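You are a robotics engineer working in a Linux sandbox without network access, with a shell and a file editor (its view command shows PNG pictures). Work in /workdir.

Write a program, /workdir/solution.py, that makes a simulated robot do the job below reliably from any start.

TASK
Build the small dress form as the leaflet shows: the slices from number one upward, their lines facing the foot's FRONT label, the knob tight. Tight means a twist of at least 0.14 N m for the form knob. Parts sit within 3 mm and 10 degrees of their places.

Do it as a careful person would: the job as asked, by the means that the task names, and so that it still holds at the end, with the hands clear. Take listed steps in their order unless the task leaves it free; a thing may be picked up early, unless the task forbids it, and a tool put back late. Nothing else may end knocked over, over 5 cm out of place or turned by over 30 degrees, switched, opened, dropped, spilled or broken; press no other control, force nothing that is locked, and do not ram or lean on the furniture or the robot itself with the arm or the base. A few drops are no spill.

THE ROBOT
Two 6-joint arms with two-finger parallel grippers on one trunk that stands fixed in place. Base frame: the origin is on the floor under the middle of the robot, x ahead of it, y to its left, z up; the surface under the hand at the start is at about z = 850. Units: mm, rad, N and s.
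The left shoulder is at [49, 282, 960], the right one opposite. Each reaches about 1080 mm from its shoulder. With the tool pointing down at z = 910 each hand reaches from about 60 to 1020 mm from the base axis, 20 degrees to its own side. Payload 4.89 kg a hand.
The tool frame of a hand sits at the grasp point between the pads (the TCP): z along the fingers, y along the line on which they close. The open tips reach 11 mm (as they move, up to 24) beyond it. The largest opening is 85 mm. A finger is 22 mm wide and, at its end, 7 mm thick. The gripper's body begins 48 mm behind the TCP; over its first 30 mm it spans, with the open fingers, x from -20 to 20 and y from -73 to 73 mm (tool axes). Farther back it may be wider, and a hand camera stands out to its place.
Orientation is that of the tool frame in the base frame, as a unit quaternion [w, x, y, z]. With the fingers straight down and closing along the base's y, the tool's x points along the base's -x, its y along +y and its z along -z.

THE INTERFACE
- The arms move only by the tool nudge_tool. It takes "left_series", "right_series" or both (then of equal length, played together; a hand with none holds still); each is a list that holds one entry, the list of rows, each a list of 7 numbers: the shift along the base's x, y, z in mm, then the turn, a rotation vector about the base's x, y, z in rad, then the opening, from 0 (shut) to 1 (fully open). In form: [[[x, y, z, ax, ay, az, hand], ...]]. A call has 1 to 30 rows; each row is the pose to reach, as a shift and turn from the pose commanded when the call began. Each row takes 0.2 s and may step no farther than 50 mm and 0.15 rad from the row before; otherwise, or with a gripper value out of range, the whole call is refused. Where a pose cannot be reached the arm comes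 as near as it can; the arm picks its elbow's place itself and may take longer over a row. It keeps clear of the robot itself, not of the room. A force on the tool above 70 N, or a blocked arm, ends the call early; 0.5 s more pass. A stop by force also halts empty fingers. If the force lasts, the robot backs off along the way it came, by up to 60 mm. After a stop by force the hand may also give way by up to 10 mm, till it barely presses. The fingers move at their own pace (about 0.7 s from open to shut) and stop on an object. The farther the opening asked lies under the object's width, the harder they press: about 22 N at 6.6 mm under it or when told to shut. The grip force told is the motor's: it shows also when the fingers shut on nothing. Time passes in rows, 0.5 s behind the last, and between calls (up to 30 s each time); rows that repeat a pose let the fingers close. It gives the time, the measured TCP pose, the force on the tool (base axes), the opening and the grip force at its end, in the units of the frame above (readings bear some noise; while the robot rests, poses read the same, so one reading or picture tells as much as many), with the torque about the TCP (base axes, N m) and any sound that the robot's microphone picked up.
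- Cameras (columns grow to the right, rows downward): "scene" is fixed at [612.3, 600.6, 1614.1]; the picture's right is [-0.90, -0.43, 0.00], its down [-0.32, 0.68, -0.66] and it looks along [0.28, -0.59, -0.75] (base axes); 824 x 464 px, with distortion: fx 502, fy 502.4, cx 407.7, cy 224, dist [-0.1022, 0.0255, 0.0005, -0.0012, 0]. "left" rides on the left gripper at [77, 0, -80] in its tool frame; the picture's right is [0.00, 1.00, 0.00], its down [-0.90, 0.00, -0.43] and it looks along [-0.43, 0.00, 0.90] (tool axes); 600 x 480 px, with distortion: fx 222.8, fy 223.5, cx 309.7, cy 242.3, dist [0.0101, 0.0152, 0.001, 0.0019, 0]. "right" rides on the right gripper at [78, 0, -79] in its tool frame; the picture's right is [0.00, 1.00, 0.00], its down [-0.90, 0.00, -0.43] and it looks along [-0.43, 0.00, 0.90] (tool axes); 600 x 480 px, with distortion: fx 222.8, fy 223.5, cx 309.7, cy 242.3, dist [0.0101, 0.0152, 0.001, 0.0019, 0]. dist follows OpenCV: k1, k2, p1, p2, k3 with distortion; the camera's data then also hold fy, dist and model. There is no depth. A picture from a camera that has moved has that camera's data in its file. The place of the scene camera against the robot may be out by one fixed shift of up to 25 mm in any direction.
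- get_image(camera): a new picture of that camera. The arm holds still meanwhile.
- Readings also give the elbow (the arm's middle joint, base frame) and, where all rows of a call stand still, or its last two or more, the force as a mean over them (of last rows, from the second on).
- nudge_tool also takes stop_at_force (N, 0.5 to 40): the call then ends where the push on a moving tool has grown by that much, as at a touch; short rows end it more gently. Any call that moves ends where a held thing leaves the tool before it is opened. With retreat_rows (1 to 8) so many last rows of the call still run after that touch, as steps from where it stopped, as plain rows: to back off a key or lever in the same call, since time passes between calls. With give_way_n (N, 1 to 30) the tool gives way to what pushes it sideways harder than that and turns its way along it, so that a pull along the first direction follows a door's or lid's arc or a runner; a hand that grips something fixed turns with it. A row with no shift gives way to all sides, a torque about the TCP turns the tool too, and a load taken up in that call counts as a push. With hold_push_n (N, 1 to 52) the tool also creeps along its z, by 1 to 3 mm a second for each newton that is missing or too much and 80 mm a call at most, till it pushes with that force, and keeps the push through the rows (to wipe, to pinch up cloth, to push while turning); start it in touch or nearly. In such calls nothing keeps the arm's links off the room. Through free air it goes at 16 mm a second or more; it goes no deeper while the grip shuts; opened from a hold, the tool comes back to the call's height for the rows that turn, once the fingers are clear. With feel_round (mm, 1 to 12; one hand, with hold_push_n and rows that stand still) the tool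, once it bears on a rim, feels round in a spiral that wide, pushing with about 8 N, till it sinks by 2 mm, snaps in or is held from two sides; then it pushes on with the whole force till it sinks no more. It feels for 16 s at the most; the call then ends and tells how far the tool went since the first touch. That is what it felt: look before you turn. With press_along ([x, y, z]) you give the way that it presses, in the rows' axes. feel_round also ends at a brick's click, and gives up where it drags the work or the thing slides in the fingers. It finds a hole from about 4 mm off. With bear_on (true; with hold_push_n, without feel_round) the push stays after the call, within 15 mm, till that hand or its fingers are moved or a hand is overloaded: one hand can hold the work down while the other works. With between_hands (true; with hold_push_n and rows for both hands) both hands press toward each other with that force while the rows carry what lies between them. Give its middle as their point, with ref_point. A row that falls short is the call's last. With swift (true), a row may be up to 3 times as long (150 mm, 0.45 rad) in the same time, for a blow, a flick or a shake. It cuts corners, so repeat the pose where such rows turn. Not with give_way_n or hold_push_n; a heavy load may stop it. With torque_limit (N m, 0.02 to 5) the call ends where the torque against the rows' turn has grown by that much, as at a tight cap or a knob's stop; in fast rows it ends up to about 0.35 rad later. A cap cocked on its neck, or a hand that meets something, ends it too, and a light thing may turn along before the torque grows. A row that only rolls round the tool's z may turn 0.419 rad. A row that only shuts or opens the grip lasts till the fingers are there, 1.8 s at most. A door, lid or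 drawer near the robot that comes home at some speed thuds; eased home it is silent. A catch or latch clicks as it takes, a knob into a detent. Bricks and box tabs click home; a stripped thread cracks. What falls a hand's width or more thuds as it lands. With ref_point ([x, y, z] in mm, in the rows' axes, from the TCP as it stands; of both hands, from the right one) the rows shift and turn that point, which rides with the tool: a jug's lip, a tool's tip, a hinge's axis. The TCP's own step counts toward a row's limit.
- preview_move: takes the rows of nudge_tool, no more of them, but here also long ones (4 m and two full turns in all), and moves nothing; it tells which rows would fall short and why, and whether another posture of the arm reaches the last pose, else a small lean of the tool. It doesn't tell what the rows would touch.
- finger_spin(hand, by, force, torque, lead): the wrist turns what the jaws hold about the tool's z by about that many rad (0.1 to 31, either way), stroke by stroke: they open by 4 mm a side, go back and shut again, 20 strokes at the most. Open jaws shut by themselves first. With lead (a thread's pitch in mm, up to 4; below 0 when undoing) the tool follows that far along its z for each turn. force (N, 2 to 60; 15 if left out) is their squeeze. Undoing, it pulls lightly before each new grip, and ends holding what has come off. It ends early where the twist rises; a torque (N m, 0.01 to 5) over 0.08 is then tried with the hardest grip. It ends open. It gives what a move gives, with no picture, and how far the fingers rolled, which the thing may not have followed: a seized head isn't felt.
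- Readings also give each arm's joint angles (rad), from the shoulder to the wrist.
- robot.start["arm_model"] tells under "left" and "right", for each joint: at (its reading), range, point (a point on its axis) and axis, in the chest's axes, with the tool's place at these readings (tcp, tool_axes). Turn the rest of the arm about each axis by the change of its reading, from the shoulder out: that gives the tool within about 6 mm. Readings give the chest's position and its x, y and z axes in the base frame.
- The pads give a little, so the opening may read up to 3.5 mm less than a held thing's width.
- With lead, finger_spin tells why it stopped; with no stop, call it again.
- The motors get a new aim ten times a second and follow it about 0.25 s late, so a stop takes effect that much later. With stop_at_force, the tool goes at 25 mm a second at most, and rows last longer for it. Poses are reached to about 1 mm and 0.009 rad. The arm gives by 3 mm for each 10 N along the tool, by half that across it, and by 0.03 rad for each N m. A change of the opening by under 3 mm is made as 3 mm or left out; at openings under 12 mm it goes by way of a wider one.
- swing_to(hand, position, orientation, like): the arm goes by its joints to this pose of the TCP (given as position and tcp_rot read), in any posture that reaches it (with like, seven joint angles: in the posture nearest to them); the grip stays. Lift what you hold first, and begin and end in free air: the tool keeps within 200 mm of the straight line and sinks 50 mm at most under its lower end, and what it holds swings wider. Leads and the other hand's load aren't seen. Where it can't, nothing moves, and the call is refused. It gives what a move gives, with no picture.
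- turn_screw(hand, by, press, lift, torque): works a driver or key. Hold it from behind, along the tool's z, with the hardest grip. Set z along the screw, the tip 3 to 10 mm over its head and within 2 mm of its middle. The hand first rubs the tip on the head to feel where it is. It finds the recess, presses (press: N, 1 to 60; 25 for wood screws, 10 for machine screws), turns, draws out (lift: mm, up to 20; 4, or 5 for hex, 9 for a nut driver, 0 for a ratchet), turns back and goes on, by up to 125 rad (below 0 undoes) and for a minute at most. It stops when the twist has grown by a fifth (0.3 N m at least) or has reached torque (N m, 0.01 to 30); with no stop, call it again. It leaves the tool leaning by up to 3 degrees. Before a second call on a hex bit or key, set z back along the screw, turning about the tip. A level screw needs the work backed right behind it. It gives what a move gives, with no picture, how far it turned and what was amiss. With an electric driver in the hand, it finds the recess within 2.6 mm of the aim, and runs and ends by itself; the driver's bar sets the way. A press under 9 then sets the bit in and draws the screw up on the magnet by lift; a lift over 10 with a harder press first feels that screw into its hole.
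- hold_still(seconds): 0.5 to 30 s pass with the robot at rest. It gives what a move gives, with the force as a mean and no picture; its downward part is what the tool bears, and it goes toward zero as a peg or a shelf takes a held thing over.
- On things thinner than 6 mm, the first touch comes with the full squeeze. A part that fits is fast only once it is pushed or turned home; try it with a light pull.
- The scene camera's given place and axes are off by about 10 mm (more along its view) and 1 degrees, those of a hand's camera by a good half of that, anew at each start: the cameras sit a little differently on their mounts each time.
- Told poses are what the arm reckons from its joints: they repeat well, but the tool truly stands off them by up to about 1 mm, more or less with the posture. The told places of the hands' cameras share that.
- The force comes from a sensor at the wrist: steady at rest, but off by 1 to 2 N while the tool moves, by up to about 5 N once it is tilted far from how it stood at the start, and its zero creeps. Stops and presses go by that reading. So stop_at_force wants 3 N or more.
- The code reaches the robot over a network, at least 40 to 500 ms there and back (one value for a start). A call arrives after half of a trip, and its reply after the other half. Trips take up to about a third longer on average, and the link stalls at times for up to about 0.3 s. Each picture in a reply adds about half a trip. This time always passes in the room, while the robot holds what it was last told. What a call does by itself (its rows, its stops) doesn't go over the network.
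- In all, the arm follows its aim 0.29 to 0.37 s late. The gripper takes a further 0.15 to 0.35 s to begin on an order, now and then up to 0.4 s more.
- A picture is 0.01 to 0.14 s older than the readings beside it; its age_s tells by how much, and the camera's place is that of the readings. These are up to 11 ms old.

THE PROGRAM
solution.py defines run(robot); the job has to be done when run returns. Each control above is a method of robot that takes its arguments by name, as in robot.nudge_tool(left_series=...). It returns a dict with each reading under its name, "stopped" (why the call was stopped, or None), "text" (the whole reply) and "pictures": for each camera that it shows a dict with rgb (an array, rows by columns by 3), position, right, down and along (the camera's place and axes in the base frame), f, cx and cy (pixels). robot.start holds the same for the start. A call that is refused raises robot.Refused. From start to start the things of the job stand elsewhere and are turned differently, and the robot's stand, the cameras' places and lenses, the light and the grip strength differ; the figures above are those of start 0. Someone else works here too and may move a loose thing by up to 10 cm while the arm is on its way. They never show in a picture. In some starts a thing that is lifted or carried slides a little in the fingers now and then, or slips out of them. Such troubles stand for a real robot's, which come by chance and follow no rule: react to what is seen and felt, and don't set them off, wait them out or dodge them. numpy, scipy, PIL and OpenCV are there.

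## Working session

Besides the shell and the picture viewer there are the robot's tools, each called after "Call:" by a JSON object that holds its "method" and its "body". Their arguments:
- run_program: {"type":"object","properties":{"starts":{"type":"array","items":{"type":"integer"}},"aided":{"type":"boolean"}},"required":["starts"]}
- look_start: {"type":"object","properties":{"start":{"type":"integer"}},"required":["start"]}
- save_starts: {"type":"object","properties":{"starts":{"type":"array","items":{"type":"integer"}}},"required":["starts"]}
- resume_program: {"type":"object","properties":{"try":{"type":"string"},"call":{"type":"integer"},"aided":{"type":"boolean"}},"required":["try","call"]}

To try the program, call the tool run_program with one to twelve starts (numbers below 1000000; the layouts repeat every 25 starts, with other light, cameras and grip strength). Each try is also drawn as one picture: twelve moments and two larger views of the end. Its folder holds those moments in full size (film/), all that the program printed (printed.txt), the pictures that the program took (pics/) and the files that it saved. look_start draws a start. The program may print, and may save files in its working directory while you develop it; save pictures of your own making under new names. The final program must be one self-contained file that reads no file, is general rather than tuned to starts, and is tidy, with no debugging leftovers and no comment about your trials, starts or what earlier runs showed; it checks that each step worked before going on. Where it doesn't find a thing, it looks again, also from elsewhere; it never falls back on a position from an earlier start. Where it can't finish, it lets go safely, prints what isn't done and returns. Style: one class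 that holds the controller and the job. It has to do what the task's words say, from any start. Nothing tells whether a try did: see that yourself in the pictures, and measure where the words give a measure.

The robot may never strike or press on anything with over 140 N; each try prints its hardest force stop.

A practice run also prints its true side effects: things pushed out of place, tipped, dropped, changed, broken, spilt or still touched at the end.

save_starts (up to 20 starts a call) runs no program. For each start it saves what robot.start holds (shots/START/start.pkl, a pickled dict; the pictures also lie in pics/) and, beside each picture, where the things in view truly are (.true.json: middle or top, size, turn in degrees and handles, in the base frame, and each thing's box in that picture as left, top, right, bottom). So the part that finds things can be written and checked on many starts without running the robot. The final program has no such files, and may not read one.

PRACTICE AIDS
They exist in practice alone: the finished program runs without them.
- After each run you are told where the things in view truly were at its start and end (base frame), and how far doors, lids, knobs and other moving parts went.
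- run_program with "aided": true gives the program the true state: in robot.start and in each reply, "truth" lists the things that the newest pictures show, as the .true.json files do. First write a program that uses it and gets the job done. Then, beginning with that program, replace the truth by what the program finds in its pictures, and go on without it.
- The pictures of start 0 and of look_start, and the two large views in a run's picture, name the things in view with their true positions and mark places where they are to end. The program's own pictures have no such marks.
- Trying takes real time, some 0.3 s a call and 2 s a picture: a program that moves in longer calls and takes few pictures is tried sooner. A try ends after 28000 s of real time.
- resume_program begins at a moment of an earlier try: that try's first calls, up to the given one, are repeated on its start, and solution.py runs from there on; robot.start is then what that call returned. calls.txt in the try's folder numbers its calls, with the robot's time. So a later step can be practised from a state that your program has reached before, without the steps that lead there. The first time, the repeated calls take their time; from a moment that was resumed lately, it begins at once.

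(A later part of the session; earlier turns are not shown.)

```bash
cd /workdir && cat src/b_class.py
```

```text
class DressForm:
    """Controls both arms and does the job. Whatever goes wrong raises a RuntimeError."""

    def __init__(self, robot):
        self.robot, self.reading = robot, robot.start
        self.correction = {hand: np.eye(4) for hand in SIDE}    # the true camera in the told camera's frame
        self.offset = {hand: np.zeros(3) for hand in SIDE}      # brings the two arms' reckonings together
        self.mount = {hand: np.linalg.inv(self.measured(hand)) @ self.told_camera(robot.start['pictures'][hand])
                      for hand in SIDE}
        self.shoulder = {hand: np.add(robot.start['arm_model'][hand]['point'][0], robot.start['chest position'])
                         for hand in SIDE}
        self.aim = {hand: self.measured(hand) for hand in SIDE}
        self.opening = {hand: 85.0 for hand in SIDE}
        self.grip = {hand: None for hand in SIDE}
        self.board = pose_of((800, 0, TABLE + BOARD_THICKNESS))
        self.things, self.built = {}, []                        # poses by name; names of what is on the foot
        self.fixtures, self.obstacles = np.zeros((0, 3)), np.zeros((0, 3))

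    # Moving

    def measured(self, hand):
        w, x, y, z = self.reading[hand + '_tcp_rot']
        return pose_of(self.reading[hand + '_position'] + self.offset[hand], Rotation.from_quat([x, y, z, w]).as_matrix())

    def play(self, hand, poses, **guards):
        """Takes a hand through these poses in one call; tells whether it stopped short."""
        start = self.aim[hand]
        rows = [[*(pose[:3, 3] - start[:3, 3]), *turn_vector(pose[:3, :3] @ start[:3, :3].T), self.opening[hand] / 85]
                for pose in poses]
        self.reading = self.robot.nudge_tool(**{hand + '_series': [np.round(rows, 4).tolist()]}, **guards)
        short = bool(self.reading['stopped']) or 'out of reach' in self.reading['text']
        self.aim[hand] = self.measured(hand) if short else poses[-1]
        if self.grip[hand] and 'the held thing' in (self.reading['stopped'] or ''):
            self.lose(hand)
        return short

    def move(self, hand, goal, step=40.0, **guards):
        """A straight move; tells whether it stopped short."""
        poses = between(self.aim[hand], goal, step) + [goal] * 2
        return any(self.play(hand, poses[first:first + 30], **guards) for first in range(0, len(poses), 30))

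    def rise(self, hand, by, **guards):
        return self.move(hand, shifted(self.aim[hand], by * UP), **guards)

    def open_to(self, hand, width):
        self.opening[hand] = min(width, 85.0)
        self.play(hand, [self.aim[hand]] * 3)

    def travel(self, hand, goal):
        """Takes a hand to a pose by a free way, the other hand having gone aside."""
        if distance(self.aim[OTHER[hand]], self.rest(OTHER[hand])) > 30 and not self.grip[OTHER[hand]]:
            self.go(OTHER[hand], self.rest(OTHER[hand]))
        self.go(hand, goal)

    def go(self, hand, goal):
        for pose in self.route(hand, goal):
            if self.move(hand, pose):
                raise RuntimeError(f'the {hand} arm was held up')
            error = self.measured(hand) @ np.linalg.inv(pose)
            self.aim[hand] = pose_of(pose[:3, 3] + 0.3 * (self.measured(hand) - pose)[:3, 3],
                                     turn(0.3 * turn_vector(error[:3, :3])) @ pose[:3, :3])

    def rest(self, hand):
        return pose_of((450, 400 * SIDE[hand], TABLE + 300), pointing(180, 0))

    # Keeping clear

    @property
    def level(self):
        return self.board[2, 3]

    def note(self, poses):
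        """Takes in new poses of things (None for one that is gone) and what they stand in the way of."""
        self.things = {name: pose for name, pose in {**self.things, **poses}.items() if pose is not None}
        self.obstacles = np.vstack([self.fixtures] + [apply(pose, CLOUDS[name]) for name, pose in self.things.items()])

    def ground(self, points):
        """The height to keep above: the board, the table round it, and unknown things farther out."""
        x, y, _ = ((points - self.board[:3, 3]) @ self.board[:3, :3]).T
        table = self.level - BOARD_THICKNESS * ((np.abs(x) > BOARD[0] + 2) | (np.abs(y) > BOARD[1] + 2))
        return table + np.maximum(np.clip(4 * (x - BOARD[0] - 115), 0, 400), np.clip(np.abs(y) - BOARD[1] - 60, 0, 150))

    def links(self, hand, tool, roll=2.95):
        """Points along the wrist and the forearm for a tool pose, or None if it is out of reach."""
        axis, side, shoulder = tool[:3, 2], SIDE[hand], self.shoulder[hand]
        wrist = tool[:3, 3] - 242 * axis
        x, y, _ = wrist - shoulder
        if np.hypot(x, y) < 250 or axis[2] > -0.15:
            return None
        heading = np.arctan2(y, x) + side * np.arcsin(134 / np.hypot(x, y))
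        ahead, across = np.array([np.cos(heading), np.sin(heading), 0]), np.array([-np.sin(heading), np.cos(heading), 0])
        normal = np.cross(axis, across)
        normal /= np.linalg.norm(normal)
        knuckle = wrist - 100 * normal
        end = knuckle + side * 127 * across
        out, up = (end - shoulder) @ ahead, (end - shoulder)[2]
        span = np.hypot(out, up)
        if not 200 < span < 809 or -tool[:3, 0] @ normal < np.cos(roll):
            return None
        slope = np.arctan2(up, out) - np.arccos((392 ** 2 + span ** 2 - 425 ** 2) / (2 * 392 * span))
        forearm = np.cos(slope) * ahead + np.sin(slope) * UP
        joints = [wrist + 50 * axis, wrist - 20 * axis, knuckle, end, end - 100 * forearm, end - 200 * forearm]
        return np.vstack([joints, (np.array(joints[1:]) + joints[:-1]) / 2])

    def clearance(self, hand, tool, width, grip=None):
        """How far the arm, the hand and what it holds stay from everything; below 0 if out of reach."""
        links = self.links(hand, tool)
        if links is None:
            return -1.0
        boxes = hand_boxes(width)
        rim = apply(tool, corners(boxes))
        tall = self.obstacles[self.obstacles[:, 2] > links[:, 2].min() - 80]
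        gaps = [box_gap((self.obstacles - tool[:3, 3]) @ tool[:3, :3], boxes), (rim[:, 2] - self.ground(rim)).min(),
                cdist(links, tall).min(initial=100) - 55, (links[:, 2] - self.ground(links)).min() - 55]
        if grip:
            pose, points = tool @ np.linalg.inv(grip.pose), CLOUDS[grip.name]
            box = np.array([[points.min(0), points.max(0)]])
            rim = apply(pose, corners(box))
            gaps += [box_gap((self.obstacles - pose[:3, 3]) @ pose[:3, :3], box), (rim[:, 2] - self.ground(rim)).min()]
        return min(gaps)

    def gap(self, hand, tool):
        """The clearance of a hand as it is now, were it at this pose."""
        grip = self.grip[hand]
        return self.clearance(hand, tool, grip.width if grip else max(self.opening[hand], self.reading[hand + '_width']), grip)

    def free_way(self, hand, poses):
        """Whether straight moves through these poses keep clear; near its ends a way may pass closer."""
        ends = [(max(self.gap(hand, pose), 0) - 2, pose) for pose in (poses[0], poses[-1])]
        steps = [pose for start, end in zip(poses, poses[1:]) for pose in between(start, end, 14, 0.08)]
        return all(self.gap(hand, pose) > np.clip(min(gap + 0.15 * distance(pose, end) for gap, end in ends), -0.5, 18)
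                   for pose in steps[::4] + steps)

    def route(self, hand, goal):
        """Poses by which a hand gets to a goal: straight, by way of a greater height, or by a detour."""
        start = self.aim[hand]
        for height in max(start[2, 3], goal[2, 3]) + np.array([-1000, 0, 50, 110]):
            way = [shifted(pose, (height - pose[2, 3]) * UP) for pose in (start, goal) if height - pose[2, 3] > 5]
            if self.free_way(hand, [start, *way, goal]):
                return way + [goal]
        chance, trees = np.random.default_rng(0), ([[start]], [[goal]])
        for count in range(1500):
            near = trees[count % 2][chance.integers(len(trees[count % 2]))][-1]
            pose = pose_of(near[:3, 3] + chance.normal((-40, 20 * SIDE[hand], 20), 70),
                           turn(chance.normal(0, (0.15, 0.15, 0.8))) @ near[:3, :3])
            if pose[2, 3] < self.level + HOVER + 20 or pose[2, 2] > -0.45 or self.gap(hand, pose) < 25:
                continue
            ways = []
            for tree in trees:
                nearest = sorted(tree, key=lambda way: distance(way[-1], pose) - 60 * np.sum(way[-1][:3, :3] * pose[:3, :3]))
                ways += [way + [pose] for way in islice((way for way in nearest[:3] if self.free_way(hand, [way[-1], pose])), 1)]
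                tree += [way for way in ways[-1:] if way[0] is tree[0][0]]
            if len(ways) == 2:
                left, way = ways[0] + ways[1][-2::-1], []
                while len(left) > 1:
                    left = left[next(i for i in range(len(left) - 1, 0, -1) if i == 1 or self.free_way(hand, [left[0], left[i]])):]
                    way.append(left[0])
                return way
        raise RuntimeError(f'the {hand} hand finds no free way')

    # Seeing

    @staticmethod
    def told_camera(picture):
        u, _, v = np.linalg.svd(np.column_stack([picture['right'], picture['down'], picture['along']]))
        return pose_of(picture['position'], u @ v)

    def placed(self, view):
        told = shifted(view.told, self.offset[view.hand])
        view.camera, view.tool = told @ self.correction[view.hand], told @ np.linalg.inv(self.mount[view.hand])
        return view

    def view_of(self, hand, picture, width):
        """A picture with its camera's true place and a mask of what the hand itself doesn't hide."""
        view = self.placed(SimpleNamespace(
            hand=hand, told=self.told_camera(picture), focal=np.array([picture['f'], picture['fy']]),
            centre=np.array([picture['cx'], picture['cy']]) - 0.5, dist=np.array(picture['dist'], float),
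            image=cv2.GaussianBlur(picture['rgb'].astype(np.float32), (0, 0), 0.7)))
        view.free = np.zeros(view.image.shape[:2], np.uint8)
        view.free[4:-4, 4:-4] = 1
        for box in hand_boxes(width)[:7]:
            hide(view, apply(view.tool, corners(box[None])))
        view.white = board_colour(view, self.level)
        return view

    def look(self, hand):
        picture = self.robot.get_image(camera=hand)['pictures'][hand]
        return self.view_of(hand, picture, self.grip[hand].width if self.grip[hand] else self.reading[hand + '_width'])

    def look_from(self, hand, eye, heading, lean):
        """A view with the camera at this place, as a list that is empty if the hand can't get there."""
        rotation = pointing(heading, lean)
        goal = pose_of(eye - rotation @ self.mount[hand][:3, 3], rotation)
        if self.clearance(hand, goal, 85) < 20:
            return []
        if self.opening[hand] < 85:
            self.open_to(hand, 85)
        self.travel(hand, goal)
        return [self.look(hand)]

    def look_round(self, point, away=200, count=3):
        """Views of a point from different sides."""
        hand = 'left' if point[1] > self.board[1, 3] else 'right'
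        views, eyes = [], []
        for lean, heading in product((50, 0, 25), (90, 180, 45, 270, 135, 225)):
            rotation = pointing(-SIDE[hand] * heading, lean)
            eye = point - away * rotation @ self.mount[hand][:3, 2]
            if len(views) < count and all(np.linalg.norm(eye - other) > 0.45 * away for other in eyes):
                views += self.look_from(hand, eye, -SIDE[hand] * heading, lean)
                eyes = [view.camera[:3, 3] for view in views]
        return views

    def sweep(self, plan):
        """Views of the board from both hands; the plan gives x, y and z from its middle, heading and lean."""
        return [view for hand, side in SIDE.items() for x, y, z, heading, lean in plan
                for view in self.look_from(hand, apply(self.board, (x, side * y, z)), -side * heading, lean)]

    def calibrate(self, marks):
        """Finds how each camera truly sits on its hand, and how the two arms' reckonings differ,
        from slots that were seen from several places."""
        middles = {mark.name: np.median([m.place for m in marks if m.name == mark.name], axis=0) for mark in marks}
        marks = [mark for mark in marks if np.linalg.norm(mark.place - middles[mark.name]) < 25]
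        if min(sum(mark.view.hand == hand for mark in marks) for hand in SIDE) < 12:
            raise RuntimeError('too few parts are in sight')
        by_view = {}
        for mark in marks:
            by_view.setdefault(id(mark.view), []).append(mark)
        guess = np.concatenate([np.zeros(15), *middles.values()])
        spread = np.r_[np.tile([6, 6, 6, 0.015, 0.015, 0.015], 2), 2, 2, 2, np.full(3 * len(middles), 40)]

        def misses(values):
            self.correction = {hand: pose_of(v[:3], turn(v[3:])) for hand, v in zip(SIDE, values[:12].reshape(2, 6))}
            self.offset = {hand: side * values[12:15] / 2 for hand, side in SIDE.items()}
            places, errors = dict(zip(middles, values[15:].reshape(-1, 3))), [0.3 * (values - guess) / spread]
            for group in by_view.values():
                view = self.placed(group[0].view)
                errors.append((project(view, [places[m.name] for m in group]) - [m.pixel for m in group]).ravel())
            return np.concatenate(errors)

        values = guess
        for scale in (3.0, 0.4):
            values = least_squares(misses, values, loss='cauchy', f_scale=scale, x_scale=spread, max_nfev=25).x
        misses(values)
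        self.aim = {hand: shifted(aim, self.offset[hand]) for hand, aim in self.aim.items()}

    def survey(self):
        """Finds the board and the parts, and calibrates the cameras on them."""
        views = self.sweep([(-100, 200, 340, 180, -12)])
        self.board = find_board(views, self.board[:3, 3])
        views += self.sweep(SURVEY)
        seen = [(view, view.camera, find_slotted(view, self.level)) for view in views]
        self.calibrate([mark for view, _, sightings in seen for mark in slot_marks(view, sightings)])
        sightings = [(score, name, self.placed(view).camera @ np.linalg.inv(camera) @ pose)
                     for view, camera, found in seen for score, name, pose in found]
        views = [self.placed(view) for view in views]
        self.note(settle(sightings, views))
        level = np.median([lowest(name, pose) for name, pose in self.things.items() if name.startswith('slice')])
        self.board = find_board(views, np.array([*self.board[:2, 3], level]))
        for name in [name for name in SHAPES if name not in self.things]:
            self.recognise(name, views)
        self.note_fixtures()

    def note_fixtures(self):
        """Notes the board's edges and the two rests under the pole as things to keep clear of."""
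        edge = np.arange(-BOARD[1], BOARD[1], 6)
        fixtures = [apply(self.board, np.column_stack([0 * edge + x, edge, 0 * edge])) for x in (-BOARD[0], BOARD[0])]
< truncated lines 268-277 >
...ey=lambda sighting: sighting[0])
            self.note({name: pose if score > 0.47 else None})
            return name in self.things
        sightings = [sighting for view in views for find in (find_slotted, find_by_colour)
                     for sighting in find(view, self.level, name)]
        others = [middle_of(other, pose) for other, pose in self.things.items() if other not in (name, 'pole')]
        sightings = [sighting for sighting in sightings
                     if all(np.linalg.norm((middle_of(name, sighting[2]) - other)[:2]) > 20 for other in others)]
        self.note({name: settle(sightings, views).get(name)})
        return name in self.things

    def find(self, name):
        """Looks for a thing where it last was, then all over the table."""
        last = self.things.get(name)
        if last is not None and self.recognise(name, self.look_round(middle_of(name, last), 240)):
            return
        if not self.recognise(name, self.sweep(SEARCH)):
            raise RuntimeError(f'the {name} is nowhere to be seen')
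        self.recognise(name, self.look_round(middle_of(name, self.things[name])))

    # Planning

    def seat(self, name):
        """Where a part belongs on the foot."""
        order = [*STACK, 'knob']
        height = -SOCKET_DEPTH if name == 'pole' else sum(PARTS[part][3] for part in order[:order.index(name) + 1])
        return self.things['foot'] @ pose_of(height * UP)

    def hover(self, name, seat):
        """The pose above its seat from which a part is lowered."""
        return shifted(seat, (SOCKET_DEPTH + 12 if name == 'pole' else self.seat('pole')[2, 3] + POLE_LENGTH + 5 - lowest(name, seat)) * UP)

    def room(self, hand, grip, pose, heights=(0, 12, 28, HOVER)):
        """The least clearance of an open hand that comes down on a part at this pose."""
        least = 30.0
        for height in heights:
            least = min(least, self.clearance(hand, shifted(pose @ grip.pose, height * UP), grip.opening))
            if least < 1:
                break
        return least

    def fittings(self, name, pose):
        """Every hand, grip and seat by which a part that lies so can be put on the form, the best first."""
        seats = [self.seat(name)] + [self.seat(name) @ HALF_TURN] * (not name.startswith('slice'))
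        ways = []
        for hand, grip, seat in product(SIDE, grips_for(name, pose), seats):
            toward = (seat @ grip.pose)[:3, 2]
            heading = np.degrees(np.arctan2(toward[1], toward[0])) * -SIDE[hand]
            if name == 'knob':
                seat, cost = seat @ flat_pose((0, 0, 0), np.radians(STROKE[0] - heading)), abs(grip.lean + 42) / 5
                fits = hand == 'right' and grip.lean < -30 and (seat @ grip.pose)[2, 2] < -0.6
            elif name == 'pole':
                fits, cost = True, 0
            else:
                fits, cost = toward[2] < -0.3 and (seat @ grip.pose)[2, 0] > 0.7 and 0 < heading < 135, abs(grip.lean - 55) / 5 + abs(heading - 75) / 30
            top = self.hover(name, seat) @ grip.pose
            if fits and all(self.links(hand, tool, 2.8) is not None for tool in (top, backed(top))):
                room = min(self.room(hand, grip, seat, (0, (top - seat @ grip.pose)[2, 3])), 8)
                if room > 1.5:
                    ways.append(SimpleNamespace(hand=hand, grip=grip, goal=seat, cost=cost - room / 2, final=True))
        return ways

    def effort(self, way, pose):
        """How awkward it is to take a part at this pose in some way; infinite if there is no room for it."""
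        tool, side = pose @ way.grip.pose, SIDE[way.hand]
        across = max(0, -side * (tool[1, 3] - self.board[1, 3]))
        if way.final and across > 160 or self.links(way.hand, tool, 2.8) is None:
            return np.inf
        room = self.room(way.hand, way.grip, pose)
        strain = across / 40 + 2 * max(0, side * tool[1, 2]) - tool[1, 1]
        return way.cost + way.grip.cost - min(room, 6) / 2 + strain if room > 1.5 else np.inf

    def easiest(self, ways, pose):
        efforts = np.array([self.effort(way, pose) for way in ways])
        return [ways[i] for i in efforts.argsort() if efforts[i] < np.inf]

    def staging(self, name):
        """A way to bring a part to a free spot from which it can go on the form, or None."""
        pose = self.things[name]
        takes = self.easiest([SimpleNamespace(hand=hand, grip=grip, cost=abs(grip.lean - 20) / 20, final=False)
                              for hand, grip in product(SIDE, grips_for(name, pose))], pose)[:60]
        onward = sorted(self.fittings(name, np.eye(4)), key=lambda way: way.cost + way.grip.cost) if takes else []
        onward = [way for way in onward if way.grip.cost < onward[0].grip.cost + 1]
        self.note({name: None})
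        found = next((SimpleNamespace(**vars(way), goal=goal) for goal in self.spots(name, pose)
                      if any(self.effort(way, goal) < np.inf for way in onward)
                      for way in takes if self.effort(way, goal) < np.inf), None)
        self.note({name: pose})
        return found

    def plan(self, name):
        """The next way to handle something so that this part gets on the form: the part itself, straight
        there or by way of a free spot, or else a neighbour that is in the way."""
        pose = self.things[name]
        if name in REVERSIBLE and pose[:3, 2] @ (1, -0.5 * np.sign(pose[1, 3] - self.board[1, 3]), -2) > 0:
            self.note({name: (pose := pose @ pose_of(-PARTS[name][3] * UP, turn((np.pi, 0, 0))))})
        for way in self.easiest(self.fittings(name, pose), pose):
            return way
        gaps = {other: cdist(apply(pose, CLOUDS[name]), apply(place, CLOUDS[other])).min()
                for other, place in self.things.items() if other not in ('foot', 'pole', *self.built)}
        for other in sorted(gaps, key=gaps.get):
            if gaps[other] < 30 and (way := self.staging(other)):
                return way
        raise RuntimeError(f'the {name} lies where no hand can take it')

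    def spots(self, name, pose):
        """Free places on the board for a part, upright; those near it and near the robot first."""
        length, _, _, height = PARTS[name][:4]
        places = [apply(self.board, (x, y, height)) for x in range(-75, 76, 30) for y in range(-360, 361, 40)]
        near = self.obstacles[self.obstacles[:, 2] > self.level + 2, :2]
        places = [place for place in places if cdist([place[:2]], near).min() > length + 14]
        places.sort(key=lambda place: np.linalg.norm(place - pose[:3, 3]) + 2 * place[0])
        return [flat_pose(place, yaw_of(self.things['foot']) + np.radians(swing))
                for swings in ((0,), (30, -30, 60, -60, 90), (120, -120, 180)) for place in places for swing in swings]

    # Handling

    def lose(self, hand):
        """Notes that what a hand held is now somewhere below it."""
        grip, self.grip[hand] = self.grip[hand], None
        self.lost = self.measured(hand)[:3, 3]
        raise RuntimeError(f'the {grip.name} slipped out of the fingers')

    def pick(self, hand, grip):
        """Takes a part and lifts it; tells whether it was still where it was thought to be."""
        name = grip.name
        self.opening[hand] = grip.opening
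        self.travel(hand, shifted(self.things[name] @ grip.pose, HOVER * UP))
        view = self.look(hand)
        pose, share = fit(SHAPES[name], self.things[name], [view], (3, 3, 0.5, 0.005, 0.005, 0.05), (6, 4, 3, 2, 1.5))
        if share < 0.45 or distance(pose, self.things[name]) > 6 or facing(name, pose, [view]) < 0:
            return False
        self.note({name: pose})
        self.move(hand, shifted(pose @ grip.pose, 25 * UP))
        if self.move(hand, pose @ grip.pose, stop_at_force=6):
            if self.aim[hand][2, 3] > (pose @ grip.pose)[2, 3] + 2.5:
                raise RuntimeError(f'the fingers met something beside the {name}')
            self.rise(hand, 1.5)
        self.open_to(hand, 0)
        if not grip.width - 5.5 < self.reading[hand + '_width'] < grip.width + 3:
            self.open_to(hand, grip.opening)
            raise RuntimeError(f'the fingers missed the {name}')
        held = np.linalg.inv(self.measured(hand)) @ pose
        held[1, 3] = np.linalg.inv(grip.pose)[1, 3]
        self.grip[hand] = SimpleNamespace(**{**vars(grip), 'pose': np.linalg.inv(held)})
        self.note({name: None})
        self.rise(hand, HOVER)
        return True

    def check_load(self, hand, views):
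        """Measures how the held part sits in the fingers."""
        grip, tool = self.grip[hand], next(view.tool for view in views if view.hand == hand)
        guess = tool @ np.linalg.inv(grip.pose)
        pose, share = fit(SHAPES[grip.name], guess, views, (3, 3, 1.5, 0.04, 0.04, 0.04), (6, 4, 3, 2, 1.5, 1.5))
        if self.reading[hand + '_width'] < grip.width / 2:
            self.lose(hand)
        if share < 0.4:
            raise RuntimeError(f'the {grip.name} has shifted in the fingers')
        grip.pose = np.linalg.inv(pose) @ tool
        return pose

    def let_go(self, hand, pose):
        """Opens the fingers on a part that now rests at this pose, and draws the hand back."""
        grip, self.grip[hand] = self.grip[hand], None
        self.open_to(hand, grip.opening)
        self.note({grip.name: pose})
        self.rise(hand, 4)
        self.move(hand, self.aim[hand] @ pose_of((0, 0, -60)))

    def set_down(self, hand, goal):
        """Puts the held part down on the board."""
        grip = self.grip[hand]
        self.travel(hand, shifted(goal @ grip.pose, HOVER * UP))
        self.check_load(hand, [self.look(hand)])
        self.move(hand, shifted(goal @ grip.pose, 12 * UP))
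        self.move(hand, shifted(goal @ grip.pose, -2 * UP), step=2, stop_at_force=4)
        self.grip[hand] = None
        self.open_to(hand, grip.opening)
        self.note({grip.name: goal})
        self.rise(hand, HOVER)

    def fetch(self, name):
        """Gets a part into a hand in such a way that it can go on the form; gives that way."""
        for _ in range(6):
            if name not in self.things:
                self.find(name)
                continue
            way = self.plan(name)
            if not self.pick(way.hand, way.grip):
                self.find(way.grip.name)
            elif way.final:
                return way
            else:
                self.set_down(way.hand, way.goal)
        raise RuntimeError(f'the {name} could not be taken')

    # Building

    def insert_pole(self, way):
        """Stands the pole in the socket, steered by both hands' cameras."""
        hand, grip = way.hand, self.grip[way.hand]
        half = np.linalg.inv(self.seat('pole')) @ way.goal
        self.travel(hand, shifted(self.hover('pole', way.goal) @ grip.pose, 20 * UP))
        rotation = pointing(-SIDE[OTHER[hand]] * 90, 70)
        eye = self.things['foot'][:3, 3] + 30 * UP - 220 * rotation @ self.mount[OTHER[hand]][:3, 2]
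        self.opening[OTHER[hand]] = 85
        self.go(OTHER[hand], pose_of(eye - rotation @ self.mount[OTHER[hand]][:3, 3], rotation))
        for _ in range(4):
            views = [self.look(hand), self.look(OTHER[hand])]
            pole = self.check_load(hand, views)
            foot, share = fit(SHAPES['foot'], self.things['foot'], views, (3, 3, 0.3, 0.001, 0.001, 0.01))
            if share < 0.35:
                raise RuntimeError('the foot has moved')
            self.note({'foot': flat_pose(foot[:3, 3], yaw_of(foot))})
            hover = self.hover('pole', self.seat('pole') @ half)
            self.move(hand, hover @ grip.pose)
            if np.linalg.norm((pole - hover)[:2, 3]) < 1.5 and distance(pole, hover) < 3:
                break
        seat = self.seat('pole') @ half
        self.move(hand, shifted(seat @ grip.pose, -3 * UP), step=3, stop_at_force=8)
        if self.measured(hand)[2, 3] > (seat @ grip.pose)[2, 3] + 4:
            raise RuntimeError('the pole did not go into the socket')
        self.let_go(hand, seat)

    def check_top(self, views):
        """Measures where the top of the pole is; it has some play in its socket."""
        top = self.things['pole'] @ pose_of(POLE_LENGTH * UP)
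        last = self.built[-1]
        height = 0 if last == 'pole' else self.seat(last)[2, 3] - self.seat('pole')[2, 3]
        solids, curves = pole_shape(max(height, 170))
        if height > 190:
            solids, curves = (own + [points + height * UP for points in part] for own, part in zip((solids, curves), SHAPES[last]))
        shape = [[points - POLE_LENGTH * UP for points in group] for group in (solids, curves)]
        top = pose_of(top[:3, 3], self.things['foot'][:3, :3])
        top = scan(shape, [top], views[0], 9)
        top, share = fit(shape, top, views, (3, 3, 0.2 * len(views) ** 3, 0.01, 0.01, 0.02), (2, 2, 1.5, 1.5))
        bottom = self.seat('pole')
        self.note({'pole': pose_of(top[:3, 3] - POLE_LENGTH * top[:3, 2], top[:3, :3])})
        return top[:3, 3], share

    def thread(self, way):
        """Puts the held part over the pole and lowers it to its seat."""
        hand, grip, name, seat = way.hand, self.grip[way.hand], way.grip.name, way.goal
        hover = self.hover(name, seat)
        for feel in ((0, 0), (0, 0), (1.5, 0), (-1.5, 0), (0, 1.5), (0, -1.5)):
            self.travel(hand, backed(hover @ grip.pose))
            view = self.look(hand)
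            hide(view, apply(self.check_load(hand, [view]), CLOUDS[name]))
            top, share = self.check_top([view])
            entry = shifted(hover, (*(top[:2] - hover[:2, 3]), 0)) @ pose_of((*feel, 0))
            self.move(hand, backed(entry @ grip.pose, PARTS[name][0] + 12))
            if not self.move(hand, entry @ grip.pose, stop_at_force=4):
                if not self.rise(hand, -22, step=3, stop_at_force=6):
                    break
                self.move(hand, entry @ grip.pose)
            self.move(hand, backed(self.aim[hand]))
        else:
            raise RuntimeError(f'the {name} would not go over the pole')
        if self.aim[hand][2, 3] > (seat @ grip.pose)[2, 3] + 6:
            self.move(hand, shifted(seat @ grip.pose, 5 * UP), stop_at_force=15)
        self.move(hand, shifted(seat @ grip.pose, -2.5 * UP), step=1.5, stop_at_force=5)
        if self.measured(hand)[2, 3] > (seat @ grip.pose)[2, 3] + 3:
            raise RuntimeError(f'the {name} sticks on the pole')
        self.let_go(hand, seat)

    def add(self, name):
        way = self.fetch(name)
        if name == 'pole':
            self.insert_pole(way)
        else:
            self.thread(way)
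        self.built.append(name)

    def build(self):
        self.survey()
        for name in ['pole', *STACK][len(self.built):]:
            self.add(name)
        for hand in SIDE:
            self.go(hand, self.rest(hand))


def run(robot):
    DressForm(robot).build()
```

```bash
cd /workdir && cat src/z_dev.py st.py && ls runs/017_start4 && cat runs/017_start4/printed.txt | tail -50
```

```text
# ---- development only ----
import sys, pickle, time, traceback, base64, zlib
np.set_printoptions(suppress=True, precision=1, linewidth=250)
LOG = open('log.txt', 'w'); CROPS = []; CALLS = [0]
def log(*a): print(*a, file=LOG, flush=True)
class Proxy:
    def __init__(s, r): s.r = r; s.start = r.start; s.Refused = r.Refused
    def __getattr__(s, n):
        def call(**k):
            r = getattr(s.r, n)(**k); CALLS[0] += 1
            if n == 'get_image': log(f'  #{CALLS[0]} pic', k['camera']); return r
            f = sys._getframe(1); who = []
            while f and len(who) < 3:
                if f.f_code.co_name not in ('play', 'move', '<genexpr>', 'wrapped'): who.append(f.f_code.co_name)
                f = f.f_back
            extra = ' | '.join(l for l in r['text'].split('\n') if l and not l.startswith(('left_', 'right_', 'time_s', 'chest', 'hardest', 'stops so')) and 'joints allow' not in l)
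            for h in SIDE:
                if h + '_series' in k or n != 'nudge_tool':
                    log(f'  #{CALLS[0]} {r["time_s"]:.0f}s', '<'.join(who), h[0], np.array(r[h + '_position']), 'F', np.array(r.get(h + '_mean force', r[h + '_force'])), 'T', np.round(r[h + '_ft_torque'], 2).tolist(), 'w', r[h + '_width'], extra[:260])
            return r
        return call
_fit = fit
def fit(shape, pose, views, *a, **k):
    out = _fit(shape, pose, views, *a, **k); who = sys._getframe(1).f_code.co_name
    if hasattr(DressForm, who):
        log(f'    fit {who} share {out[1]:.2f} at', out[0][:3, 3], 'moved', out[0][:3, 3] - pose[:3, 3], 'turn', np.degrees(turn_vector(out[0][:3, :3] @ pose[:3, :3].T)))
        for v in views:
            px = contour(v, shape, out[0])[1]; ok = sample(v.free, px) > 0; q = px[ok] if ok.any() else px
            c = (q.min(0) + q.max(0)) / 2; z = min(5, 200 / (np.ptp(q, axis=0).max() + 20))
            M = np.array([[z, 0, 100 - z * c[0]], [0, z, 100 - z * c[1]]])
            im = cv2.warpAffine(v.image, M, (200, 200), flags=cv2.INTER_CUBIC).clip(0, 255).astype(np.uint8)
            for p in q: im[tuple(np.clip((M @ [*p, 1]).round().astype(int), 0, 199)[::-1])] = (0, 255, 0)
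            cv2.putText(im, f'{CALLS[0]} {who[-5:]} {out[1]:.2f}', (2, 12), 0, 0.45, (255, 0, 0), 1); CROPS.append(im)
    return out
def _wrap(name, after=None):
    inner = getattr(DressForm, name)
    def wrapped(self, *a, **k):
        if name == 'add':
            pickle.dump({k: v for k, v in vars(self).items() if k not in ('robot', 'reading', 'obstacles')}, open(f'state_{CALLS[0]}.pkl', 'wb'))
        if name != 'plan': log(f'== {name}', *[x for x in a if isinstance(x, str)], f'#{CALLS[0]} real {time.time() - T0:.0f}s')
        try: out = inner(self, *a, **k)
        except RuntimeError as e:
            if not hasattr(e, 'told'): e.told = 1; log('!! TROUBLE', e, f'#{CALLS[0]}')
            raise
        if after: after(self, out, *a)
        return out
    setattr(DressForm, name, wrapped)
def _show(n, p): return f'{n} {middle_of(n, p)} yaw {np.degrees(yaw_of(p)):.0f} tilt {np.degrees(tilt_of(p)):.0f}'
_wrap('add'); _wrap('find', lambda s, o, n: log('  found', _show(n, s.things[n]) if n in s.things else None))
_wrap('survey', lambda s, o: log('board', s.board[:3, 3], 'offset', s.offset, *['\n   ' + _show(n, p) for n, p in s.things.items()]))
_wrap('plan', lambda s, w, n: log('  plan', w.grip.name, w.hand, 'lean', w.grip.lean, 'open', w.grip.opening, 'final' if w.final else f'stage {w.goal[:3, 3]}'))
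STATE = None
def run(robot):
    global T0
    T0 = time.time(); job = DressForm(Proxy(robot))
    try:
        if STATE:
            vars(job).update(pickle.loads(zlib.decompress(base64.b64decode(STATE[1])))); CALLS[0] = STATE[0]; job.note({})
            job.survey = lambda: None
        main(job)
    except Exception:
        log(traceback.format_exc()); print(traceback.format_exc()[-400:])
    finally:
        ims = CROPS + [np.zeros((200, 200, 3), np.uint8)] * (-len(CROPS) % 10)
        if ims: cv2.imwrite('fits.png', np.vstack([np.hstack(ims[i:i + 10]) for i in range(0, len(ims), 10)])[..., ::-1])
        print('calls', CALLS[0], 'real', round(time.time() - T0), 'built', len(job.built))
def main(job): job.build()
# st.py runs/DIR/state_N.pkl  -> prints a snippet that restores this state
import sys,zlib,base64,re
n=int(re.findall(r'state_(\d+)',sys.argv[1])[0])
print(f"STATE = ({n}, {base64.b64encode(zlib.compress(open(sys.argv[1],'rb').read()))!r})")
calls.txt
film
film.png
fits.png
log.txt
pics
printed.txt
solution.py
state_40.pkl
state_58.pkl
, line 1216, in build
    self.add(name)
    ~~~~~~~~^^^^^^
  File "solution.py", line 1265, in wrapped
    try: out = inner(self, *a, **k)
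               ~~~~~^^^^^^^^^^^^^^^
  File "solution.py", line 1210, in add
    self.thread(way)
    ~~~~~~~~~~~^^^^^
  File "solution.py", line 1202, in thread
    raise RuntimeError(f'the {name} sticks on the pole')
RuntimeError: the stem sticks on the pole

calls 82 real 314 built 1
```

```bash
cd /workdir && sed -n 300,385p src/a_head.py; echo ......; sed -n 262,285p src/b_class.py
```

```text
    return np.linalg.norm(profile[:, 2:] - profile[:, :-2], axis=2), 4 + 0.07 * profile.mean((1, 2))


def fit(shape, pose, views, spread, reaches=(4, 3, 2, 1.5, 1.5)):
    """Moves a part's pose till its edges lie on those in the pictures. spread is how far the pose
    may be out: along x, y, z and about them. Gives the pose and the share of its edges that match."""
    spread, moved, share = np.asarray(spread, float), np.zeros(6), 0.0
    for reach in reaches:
        rows, errors, weights = [], [], []
        for view in views:
            points, pixels, normals = contour(view, shape, pose)
            shown = sample(view.free, pixels) > 0
            if shown.sum() < 10:
                continue
            points, pixels, normals = points[shown], pixels[shown], normals[shown]
            offsets = np.arange(-reach - 1, reach + 1.1, 0.5)
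            strength, clear = edge_strength(view, pixels, normals, offsets)
            middle = strength[:, 1:-1]
            peak = (middle >= strength[:, :-2]) & (middle > strength[:, 2:])
            rank = peak * np.sqrt(middle) * np.exp(-0.5 * (offsets[1:-1] / reach) ** 2)
            best, index = rank.argmax(1) + 1, np.arange(len(points))
            before, top, after = (strength[index, best + k] for k in (-1, 0, 1))
            errors.append(offsets[best] + 0.25 * (before - after) / np.minimum(before - 2 * top + after, -1e-3)
                          * (rank.max(1) > 0))
            weights.append(np.clip(top / clear - 0.4, 0, 1) * (rank.max(1) > 0))
            slope = ((project(view, points[:, None] + 0.1 * np.eye(3)) - pixels[:, None]) * normals[:, None]).sum(2) * 10
            rows.append(np.hstack([slope, np.cross(points - pose[:3, 3], slope)]))
        if not rows:
            return pose, 0.0
        rows, errors, weights = np.vstack(rows), np.concatenate(errors), np.concatenate(weights)
        step = np.zeros(6)
        for _ in range(3):
            trust = weights / (1 + ((errors - rows @ step) / (0.3 * reach)) ** 2)
            step = np.linalg.solve((rows.T * trust) @ rows + np.diag(spread ** -2), (rows.T * trust) @ errors - moved / spread ** 2)
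        moved += step
        pose = pose_of(pose[:3, 3] + step[:3], turn(step[3:]) @ pose[:3, :3])
        share = np.mean(np.minimum(2 * weights, 1) * (np.abs(errors - rows @ step) < 0.9))
    return pose, share


def scan(shape, poses, view, radius):
    """Of these poses, each shifted by up to radius pixels, the one whose edges match best."""
    steps = 1.5 * np.arange(-(radius // 1.5), radius // 1.5 + 1)
    shifts = np.stack(np.meshgrid(steps, steps), -1).reshape(-1, 2)
    best = (-1.0, poses[0])
    for pose in poses:
        _, pixels, normals = contour(view, shape, pose, 4.0)
        shown = sample(view.free, pixels) > 0
        if shown.sum() < 10:
            continue
        grid, across = pixels[shown] + shifts[:, None], 1.2 * normals[shown]
        inner, outer = sample(view.image, grid - across), sample(view.image, grid + across)
        score = np.minimum(np.linalg.norm(outer - inner, axis=2) / (20 + 0.1 * (inner + outer).mean(2)), 1).mean(1)
        if score.max() > best[0]:
            pixel = project(view, pose[:3, 3]) + shifts[score.argmax()]
            best = (score.max(), pose_of(sight_point(view, pixel, pose[2, 3]), pose[:3, :3]))
    return best[1]


def patch(view, pose, xs, ys):
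    """The colours on a grid in a pose's x y plane, and which of them are in view."""
    x, y = np.meshgrid(xs, ys, indexing='ij')
    pixels = project(view, apply(pose, np.stack([x, y, 0 * x], -1)))
    return sample(view.image, pixels), sample(view.free, pixels) > 0


def colour_miss(name, colour, white):
    """How unlike a part's colour this one is; hue counts more than brightness or glare."""
    looks = [(light, 0) for light in np.arange(-0.5, 0.51, 0.1)]
    looks += [(-0.1, glare) for glare in (0.15, 0.3, 0.45) if name in ('stem', 'hem plate', 'knob')]
    misses = []
    for light, glare in looks:
        expected = np.minimum((np.exp(light) * np.array(PARTS[name][4]) + glare * np.array(GLARE)) * white, 255)
        misses.append(np.hypot(np.linalg.norm(np.log((colour + 20) / (expected + 20)), axis=-1), 0.4 * (light - glare)))
    return np.min(misses, axis=0)


def front_mark(name, pose, view):
    """How clearly the line and number of a slice, or the foot's label, show for this pose."""
    def tone(xs, ys, on=pose):
        colours, shown = patch(view, on, xs, ys)
        return np.log(colours.mean(2) + 30) if shown.mean() > 0.9 else np.full(shown.shape, np.nan)
    if name == 'foot':
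        label = tone(np.arange(-26, 27), np.arange(-44, -24), shifted(pose, -SOCKET_DEPTH * UP))
        return np.array([np.ptp(np.percentile(label, [10, 90]))])
    across = tone(np.arange(-4, 4.1, 0.5), np.arange(2, 6.1) - PARTS[name][2]).mean(1)
......
        self.note_fixtures()

    def note_fixtures(self):
        """Notes the board's edges and the two rests under the pole as things to keep clear of."""
        edge = np.arange(-BOARD[1], BOARD[1], 6)
        fixtures = [apply(self.board, np.column_stack([0 * edge + x, edge, 0 * edge])) for x in (-BOARD[0], BOARD[0])]
        if 'pole' in self.things and lowest('pole', self.things['pole']) > self.level + 6:
            rests = [np.vstack([rectangle(20, 6, z - 5), rectangle(20, 6, z + 5)]) for z in (54, 210)]
            fixtures.append(apply(self.things['pole'], filled(rests)) - 10 * UP)
        self.fixtures = np.vstack(fixtures)
        self.note({})

    def recognise(self, name, views):
        """Looks for one thing in these views, where no other thing lies; tells whether it is there."""
        if name == 'pole':
            score, _, pose = max(find_pole(views, self.board[:3, 3]), key=lambda sighting: sighting[0])
            self.note({name: pose if score > 0.47 else None})
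            return name in self.things
        sightings = [sighting for view in views for find in (find_slotted, find_by_colour)
                     for sighting in find(view, self.level, name)]
        others = [middle_of(other, pose) for other, pose in self.things.items() if other not in (name, 'pole')]
        sightings = [sighting for sighting in sightings
                     if all(np.linalg.norm((middle_of(name, sighting[2]) - other)[:2]) > 20 for other in others)]
        self.note({name: settle(sightings, views).get(name)})
```

```bash
cd /workdir && cat runs/017_start4/log.txt | cut -c1-230 | head -150; head -5 runs/017_start4/calls.txt; tail -5 runs/017_start4/calls.txt
```

```text
== survey #0 real 0s
  #1 3s go<travel<look_from r [ 449.3 -399.9 1150.1] F [ 0.1  0.  -0.1] T [-0.13, 0.09, -0.01] w 85.2 
  #2 5s go<travel<look_from l [ 791.   200.7 1137.9] F [ 0.9 -0.7  0.1] T [0.09, 0.04, 0.01] w 85.2 
  #3 pic left
  #4 9s go<travel<look_from l [ 450.   399.9 1149.9] F [-0.5  0.1  0.1] T [0.05, 0.07, -0.01] w 85.2 
  #5 12s go<travel<look_from r [ 792.5 -200.2 1136.4] F [-0.3  1.4  0.7] T [-0.2, -0.16, -0.06] w 85.2 
  #6 pic right
  #7 15s go<travel<look_from r [ 450.1 -400.1 1149.4] F [-0.2  0.5  0.1] T [-0.17, 0.09, -0.03] w 85.2 
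  #8 19s go<travel<look_from l [ 812.5  164.2 1052.4] F [ 0.6 -0.8  0.2] T [0.07, -0.07, 0.01] w 85.2 
  #9 pic left
  #10 23s go<travel<look_from l [757.2 343.  971.3] F [ 0.5 -2.4 -2.8] T [-0.13, 0.05, -0.13] w 85.2 
  #11 pic left
  #12 25s go<travel<look_from l [767.4 260.1 934.9] F [ 0.9 -0.7 -1.7] T [-0.01, 0.11, -0.07] w 85.2 
  #13 pic left
  #14 28s go<travel<look_from l [786.7  62.7 951.2] F [ 0.8 -2.8 -3. ] T [-0.23, 0.06, -0.12] w 85.2 
  #15 pic left
  #16 30s go<travel<look_from l [823.4 200.6 929.9] F [ 0.9 -1.4 -2.2] T [0.02, -0.03, -0.02] w 85.2 
  #17 pic left
  #18 33s go<travel<look_from l [797.1 282.7 980.2] F [-0.1 -0.3 -0.2] T [0.11, 0.02, -0.01] w 85.2 
  #19 pic left
  #20 36s go<travel<look_from l [774.6 244.4 959.4] F [ 0.4 -0.1  0.1] T [0.0, 0.08, -0.01] w 85.2 
  #21 pic left
  #22 40s go<travel<look_from l [774.8 112.7 989.9] F [0.1 0.1 0.2] T [-0.05, -0.02, 0.0] w 85.2 
  #23 pic left
  #24 43s go<travel<look_from l [ 449.7  399.9 1150. ] F [-0.8  0.3  0. ] T [0.03, -0.02, 0.0] w 85.2 
  #25 47s go<travel<look_from r [ 813.1 -236.2 1051.3] F [0.  0.7 0.5] T [-0.05, -0.12, -0.05] w 85.2 
  #26 pic right
  #27 51s go<travel<look_from r [ 757.7 -415.1  970.7] F [0.6 0.2 0.1] T [-0.03, -0.02, -0.01] w 85.2 
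  #28 pic right
  #29 53s go<travel<look_from r [ 767.8 -332.4  934.6] F [ 0.3 -0.3 -0.2] T [0.01, 0.03, 0.0] w 85.2 
  #30 pic right
  #31 55s go<travel<look_from r [ 787.2 -134.2  949.6] F [0.5 0.1 0.5] T [-0.06, -0.02, -0.05] w 85.2 
  #32 pic right
  #33 58s go<travel<look_from r [ 823.7 -272.6  928.3] F [-0.4 -0.2  0. ] T [-0.07, -0.04, -0.11] w 85.2 
  #34 pic right
  #35 61s go<travel<look_from r [ 796.8 -355.1  978.7] F [-0.5  0.2 -0.3] T [-0.05, -0.08, 0.0] w 85.2 
  #36 pic right
  #37 64s go<travel<look_from r [ 775.  -316.9  959.2] F [0.6 0.3 0.5] T [-0.06, 0.06, -0.03] w 85.2 
  #38 pic right
  #39 68s go<travel<look_from r [ 774.9 -183.7  989.1] F [ 0.5 -0.   0.3] T [0.06, 0.06, -0.02] w 85.2 
  #40 pic right
board [770.  -30.  857.5] offset {'left': array([-0.1,  0.4,  1.3]), 'right': array([ 0.1, -0.4, -1.3])} 
   slice 4 [859.  343.8 864.6] yaw -90 tilt 0 
   slice 2 [858.3 227.5 864.7] yaw -90 tilt 0 
   slice 8 [692.6 351.8 865.1] yaw 163 tilt 0 
   slice 10 [770.4 228.2 864.1] yaw -89 tilt 0 
   slice 5 [ 769.7 -171.9  863.7] yaw -90 tilt 0 
   stem [893.2 132.3 868. ] yaw 165 tilt 0 
   slice 6 [681.9 228.2 864. ] yaw -90 tilt 0 
   slice 3 [ 769.8 -403.9  863.4] yaw -90 tilt 0 
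   slice 1 [ 769.8 -287.8  862.3] yaw -90 tilt 0 
   neck cap [949.4 104.5 853.7] yaw 114 tilt 0 
   slice 9 [ 857.7 -403.3  863.6] yaw -90 tilt 0 
   slice 12 [770.4 343.9 864.9] yaw -90 tilt 0 
   slice 7 [ 681.6 -403.6  863.9] yaw -90 tilt 0 
   slice 13 [ 857.9 -287.7  862.7] yaw -90 tilt 0 
   hem plate [668.6  91.7 863.4] yaw 6 tilt 0 
   foot [804.9 -30.2 878.9] yaw -91 tilt 0 
   slice 11 [ 681.7 -287.9  863.8] yaw -90 tilt 0 
   neck [944.2 -92.5 860. ] yaw 124 tilt 11 
   pole [678.7 -35.7 873.7] yaw 0 tilt 90 
   knob [ 840.7 -210.9  869.7] yaw 3 tilt 0
== add pole #40 real 114s
  plan pole right lean 30 open 28.00000000000003 final
  #41 104s go<travel<pick r [678.4 -43.1 945. ] F [-0.1  0.2  0.5] T [-0.08, -0.08, -0.05] w 28.3 
  #42 pic right
    fit pick share 0.77 at [678.9  96.8 874. ] moved [0.6 0.5 0.1] turn [-0.1 -0.  -0.2]
  #43 105s pick<fetch<add r [679.1 -42.8 915.7] F [0.5 0.  0.1] T [-0.04, 0.01, -0.01] w 28.3 
  #44 107s pick<fetch<add r [678.9 -42.7 890.5] F [-0.1 -0.1  0.6] T [-0.03, -0.07, -0.05] w 28.3 
  #45 109s open_to<pick<fetch r [678.9 -42.6 890.6] F [-0.3 -0.2  0.7] T [-0.05, -0.05, -0.02] w 12.0 
  #46 110s rise<pick<fetch r [678.8 -42.6 945.6] F [-0.   0.4 -0.6] T [-0.05, -0.02, -0.05] w 12.0 
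  #47 115s go<travel<insert_pole r [ 789.   -30.1 1063.6] F [-1.8  1.5  0.7] T [-0.07, -0.04, -0.22] w 12.0 
  #48 120s go<insert_pole<add l [803.6  75.7 976.9] F [ 0.7 -3.1 -3.4] T [-0.36, -0.01, -0.04] w 85.2 
  #49 pic right
  #50 pic left
    fit check_load share 0.84 at [805.  -29.4 922.6] moved [ 0.   0.9 -0.4] turn [ 0.3  0.1 -0.7]
    fit insert_pole share 0.71 at [804.4 -30.5 890.4] moved [-0.5 -0.2 -0.5] turn [0.  0.  0.1]
  #51 121s insert_pole<add<build r [ 788.9  -29.9 1044.3] F [-1.3  1.1  0.9] T [-0.04, 0.12, -0.17] w 12.0 
  #52 pic right
  #53 pic left
    fit check_load share 0.86 at [805.2 -30.2 904.6] moved [-0.   0.1  1.5] turn [ 0.  -0.1  0.2]
    fit insert_pole share 0.67 at [804.5 -30.3 890.2] moved [ 0.   0.2 -0.2] turn [0.  0.  0.1]
  #54 123s insert_pole<add<build r [ 788.8  -30.1 1042. ] F [-1.5  1.1  0.6] T [-0.04, 0.08, -0.17] w 12.0 
  #55 126s insert_pole<add<build r [ 788.1  -30.1 1009.1] F [-3.   0.6  9.7] T [-0.04, 0.11, -0.12] w 12.0 stopped in row 15 (right hand): the force on the tool changed by as much as was asked; the commanded pose now lies on the r
  #56 128s open_to<let_go<insert_pole r [ 788.1  -30.1 1009.1] F [-1.7  0.8  1.6] T [-0.02, 0.08, -0.1] w 28.1 
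  #57 129s rise<let_go<insert_pole r [ 788.1  -30.  1013. ] F [-1.2  0.7  1.1] T [-0.01, 0.06, -0.13] w 28.1 
  #58 131s let_go<insert_pole<add r [ 736.5  -29.8 1042.1] F [-1.4  0.9  1.2] T [-0.03, 0.07, -0.2] w 28.1 
== add stem #58 real 194s
  plan stem left lean 55 open 42.343475573499134 final
  #59 135s go<travel<pick r [ 449.9 -399.6 1151.1] F [-0.8  0.2  0.6] T [-0.07, -0.14, -0.02] w 28.1 
  #60 142s go<travel<pick l [ 370.1  244.6 1036.2] F [-0.5  1.2  0.9] T [-0.2, -0.11, 0.0] w 42.8 
  #61 146s go<travel<pick l [883.6 129.6 939.7] F [ 1.1 -1.8  0.2] T [0.09, 0.01, 0.16] w 42.8 
  #62 pic left
    fit pick share 0.84 at [893.5 132.8 878. ] moved [0.3 0.6 0. ] turn [ 0.  -0.   0.1]
  #63 147s pick<fetch<add l [884.2 130.  909.8] F [ 0.6 -1.8 -0.1] T [0.12, 0.0, 0.19] w 42.8 
  #64 149s pick<fetch<add l [884.1 130.2 884.5] F [ 0.6 -1.7  0.1] T [0.09, 0.03, 0.16] w 42.8 
  #65 151s open_to<pick<fetch l [884.1 130.2 884.5] F [ 0.6 -1.7  0.2] T [0.1, 0.02, 0.19] w 26.8 
  #66 153s rise<pick<fetch l [884.  130.4 939.5] F [ 0.7 -1.2 -0.4] T [0.09, -0.07, 0.11] w 26.8 
  #67 157s go<travel<thread l [ 443.6  267.7 1046.7] F [-1.   0.1  1.2] T [-0.06, -0.02, 0.0] w 26.8 
  #68 163s go<travel<thread l [ 739.7  238.6 1134.8] F [ 0.9 -2.3 -3.2] T [-0.18, -0.02, -0.04] w 26.8 
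  #69 165s go<travel<thread l [ 751.1   65.1 1161.5] F [ 1.6 -2.9 -2.7] T [-0.1, -0.03, -0.07] w 26.8 
  #70 pic left
    fit check_load share 0.78 at [ 756.    57.1 1156.2] moved [0.8 0.5 1.3] turn [-0.7 -0.6 -0.6]
    fit check_top share 0.82 at [ 806.4  -32.  1130.2] moved [0.3 1.2 0. ] turn [ 0.1 -0.1 -0.1]
  #71 167s thread<add<build l [ 788.8   -2.6 1160.3] F [ 1.6 -2.7 -2.9] T [-0.1, -0.1, 0.0] w 26.8 
  #72 169s thread<add<build l [ 801.2  -24.7 1159.6] F [ 1.1 -2.5 -2.8] T [-0.08, -0.06, -0.02] w 26.8 
  #73 171s rise<thread<add l [ 800.6  -24.5 1147.5] F [ 0.8 -2.8 -1.7] T [-0.02, -0.09, 0.05] w 26.8 stopped in row 8 (left hand): the force on the tool changed by as much as was asked; the commanded pose now lies on the row's lin
  #74 172s thread<add<build l [ 801.   -24.5 1159.6] F [ 1.  -2.8 -3.3] T [-0.12, -0.13, 0.02] w 26.8 
  #75 174s thread<add<build l [ 752.6   62.4 1160.2] F [ 0.7 -2.1 -2.4] T [-0.02, -0.05, -0.01] w 26.8 
  #76 175s go<travel<thread l [ 749.8   64.2 1160.1] F [ 1.3 -2.9 -2.5] T [-0.02, -0.03, -0.04] w 26.8 
  #77 pic left
    fit check_load share 0.81 at [ 754.4   56.7 1155.4] moved [-0.1  0.2  0.8] turn [-0.5 -0.3 -0.1]
    fit check_top share 0.84 at [ 806.7  -32.1 1130.2] moved [ 1.2 -1.5  0. ] turn [ 0. -0.  0.]
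  #78 177s thread<add<build l [ 789.5   -3.3 1159.3] F [ 1.8 -2.9 -2.8] T [-0.15, -0.09, -0.03] w 26.8 
  #79 179s thread<add<build l [ 802.2  -24.4 1158.8] F [ 0.9 -2.4 -2.3] T [-0.06, -0.05, -0.02] w 26.8 
  #80 182s rise<thread<add l [ 802.3  -24.8 1137.5] F [ 0.6 -2.6 -2.3] T [0.0, -0.07, 0.03] w 26.8 
  #81 192s thread<add<build l [800.2 -23.2 920.1] F [ 4.2 -3.1 -1.5] T [0.03, -0.08, 0.04] w 26.8 
  #82 193s thread<add<build l [800.4 -23.1 919.1] F [ 2.6 -3.1 -1.8] T [-0.16, -0.1, -0.04] w 26.8 stopped in row 5 (left hand): the force on the tool changed by as much as was asked; the commanded pose now lies on the row's line,
!! TROUBLE the stem sticks on the pole #82
Traceback (most recent call last):
  File "solution.py", line 1284, in run
    main(job)
    ~~~~^^^^^
  File "solution.py", line 1291, in main
    def main(job): job.build()
                   ~~~~~~~~~^^
  File "solution.py", line 1216, in build
    self.add(name)
    ~~~~~~~~^^^^^^
  File "solution.py", line 1265, in wrapped
    try: out = inner(self, *a, **k)
               ~~~~~^^^^^^^^^^^^^^^
  File "solution.py", line 1210, in add
    self.thread(way)
    ~~~~~~~~~~~^^^^^
  File "solution.py", line 1202, in thread
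    raise RuntimeError(f'the {name} sticks on the pole')
RuntimeError: the stem sticks on the pole

1 2.7 s nudge_tool
2 5.4 s nudge_tool
3 5.5 s get_image
4 8.6 s nudge_tool
5 11.7 s nudge_tool
78 177.0 s nudge_tool
79 179.1 s nudge_tool
80 181.8 s nudge_tool
81 191.6 s nudge_tool
82 193.1 s nudge_tool
```

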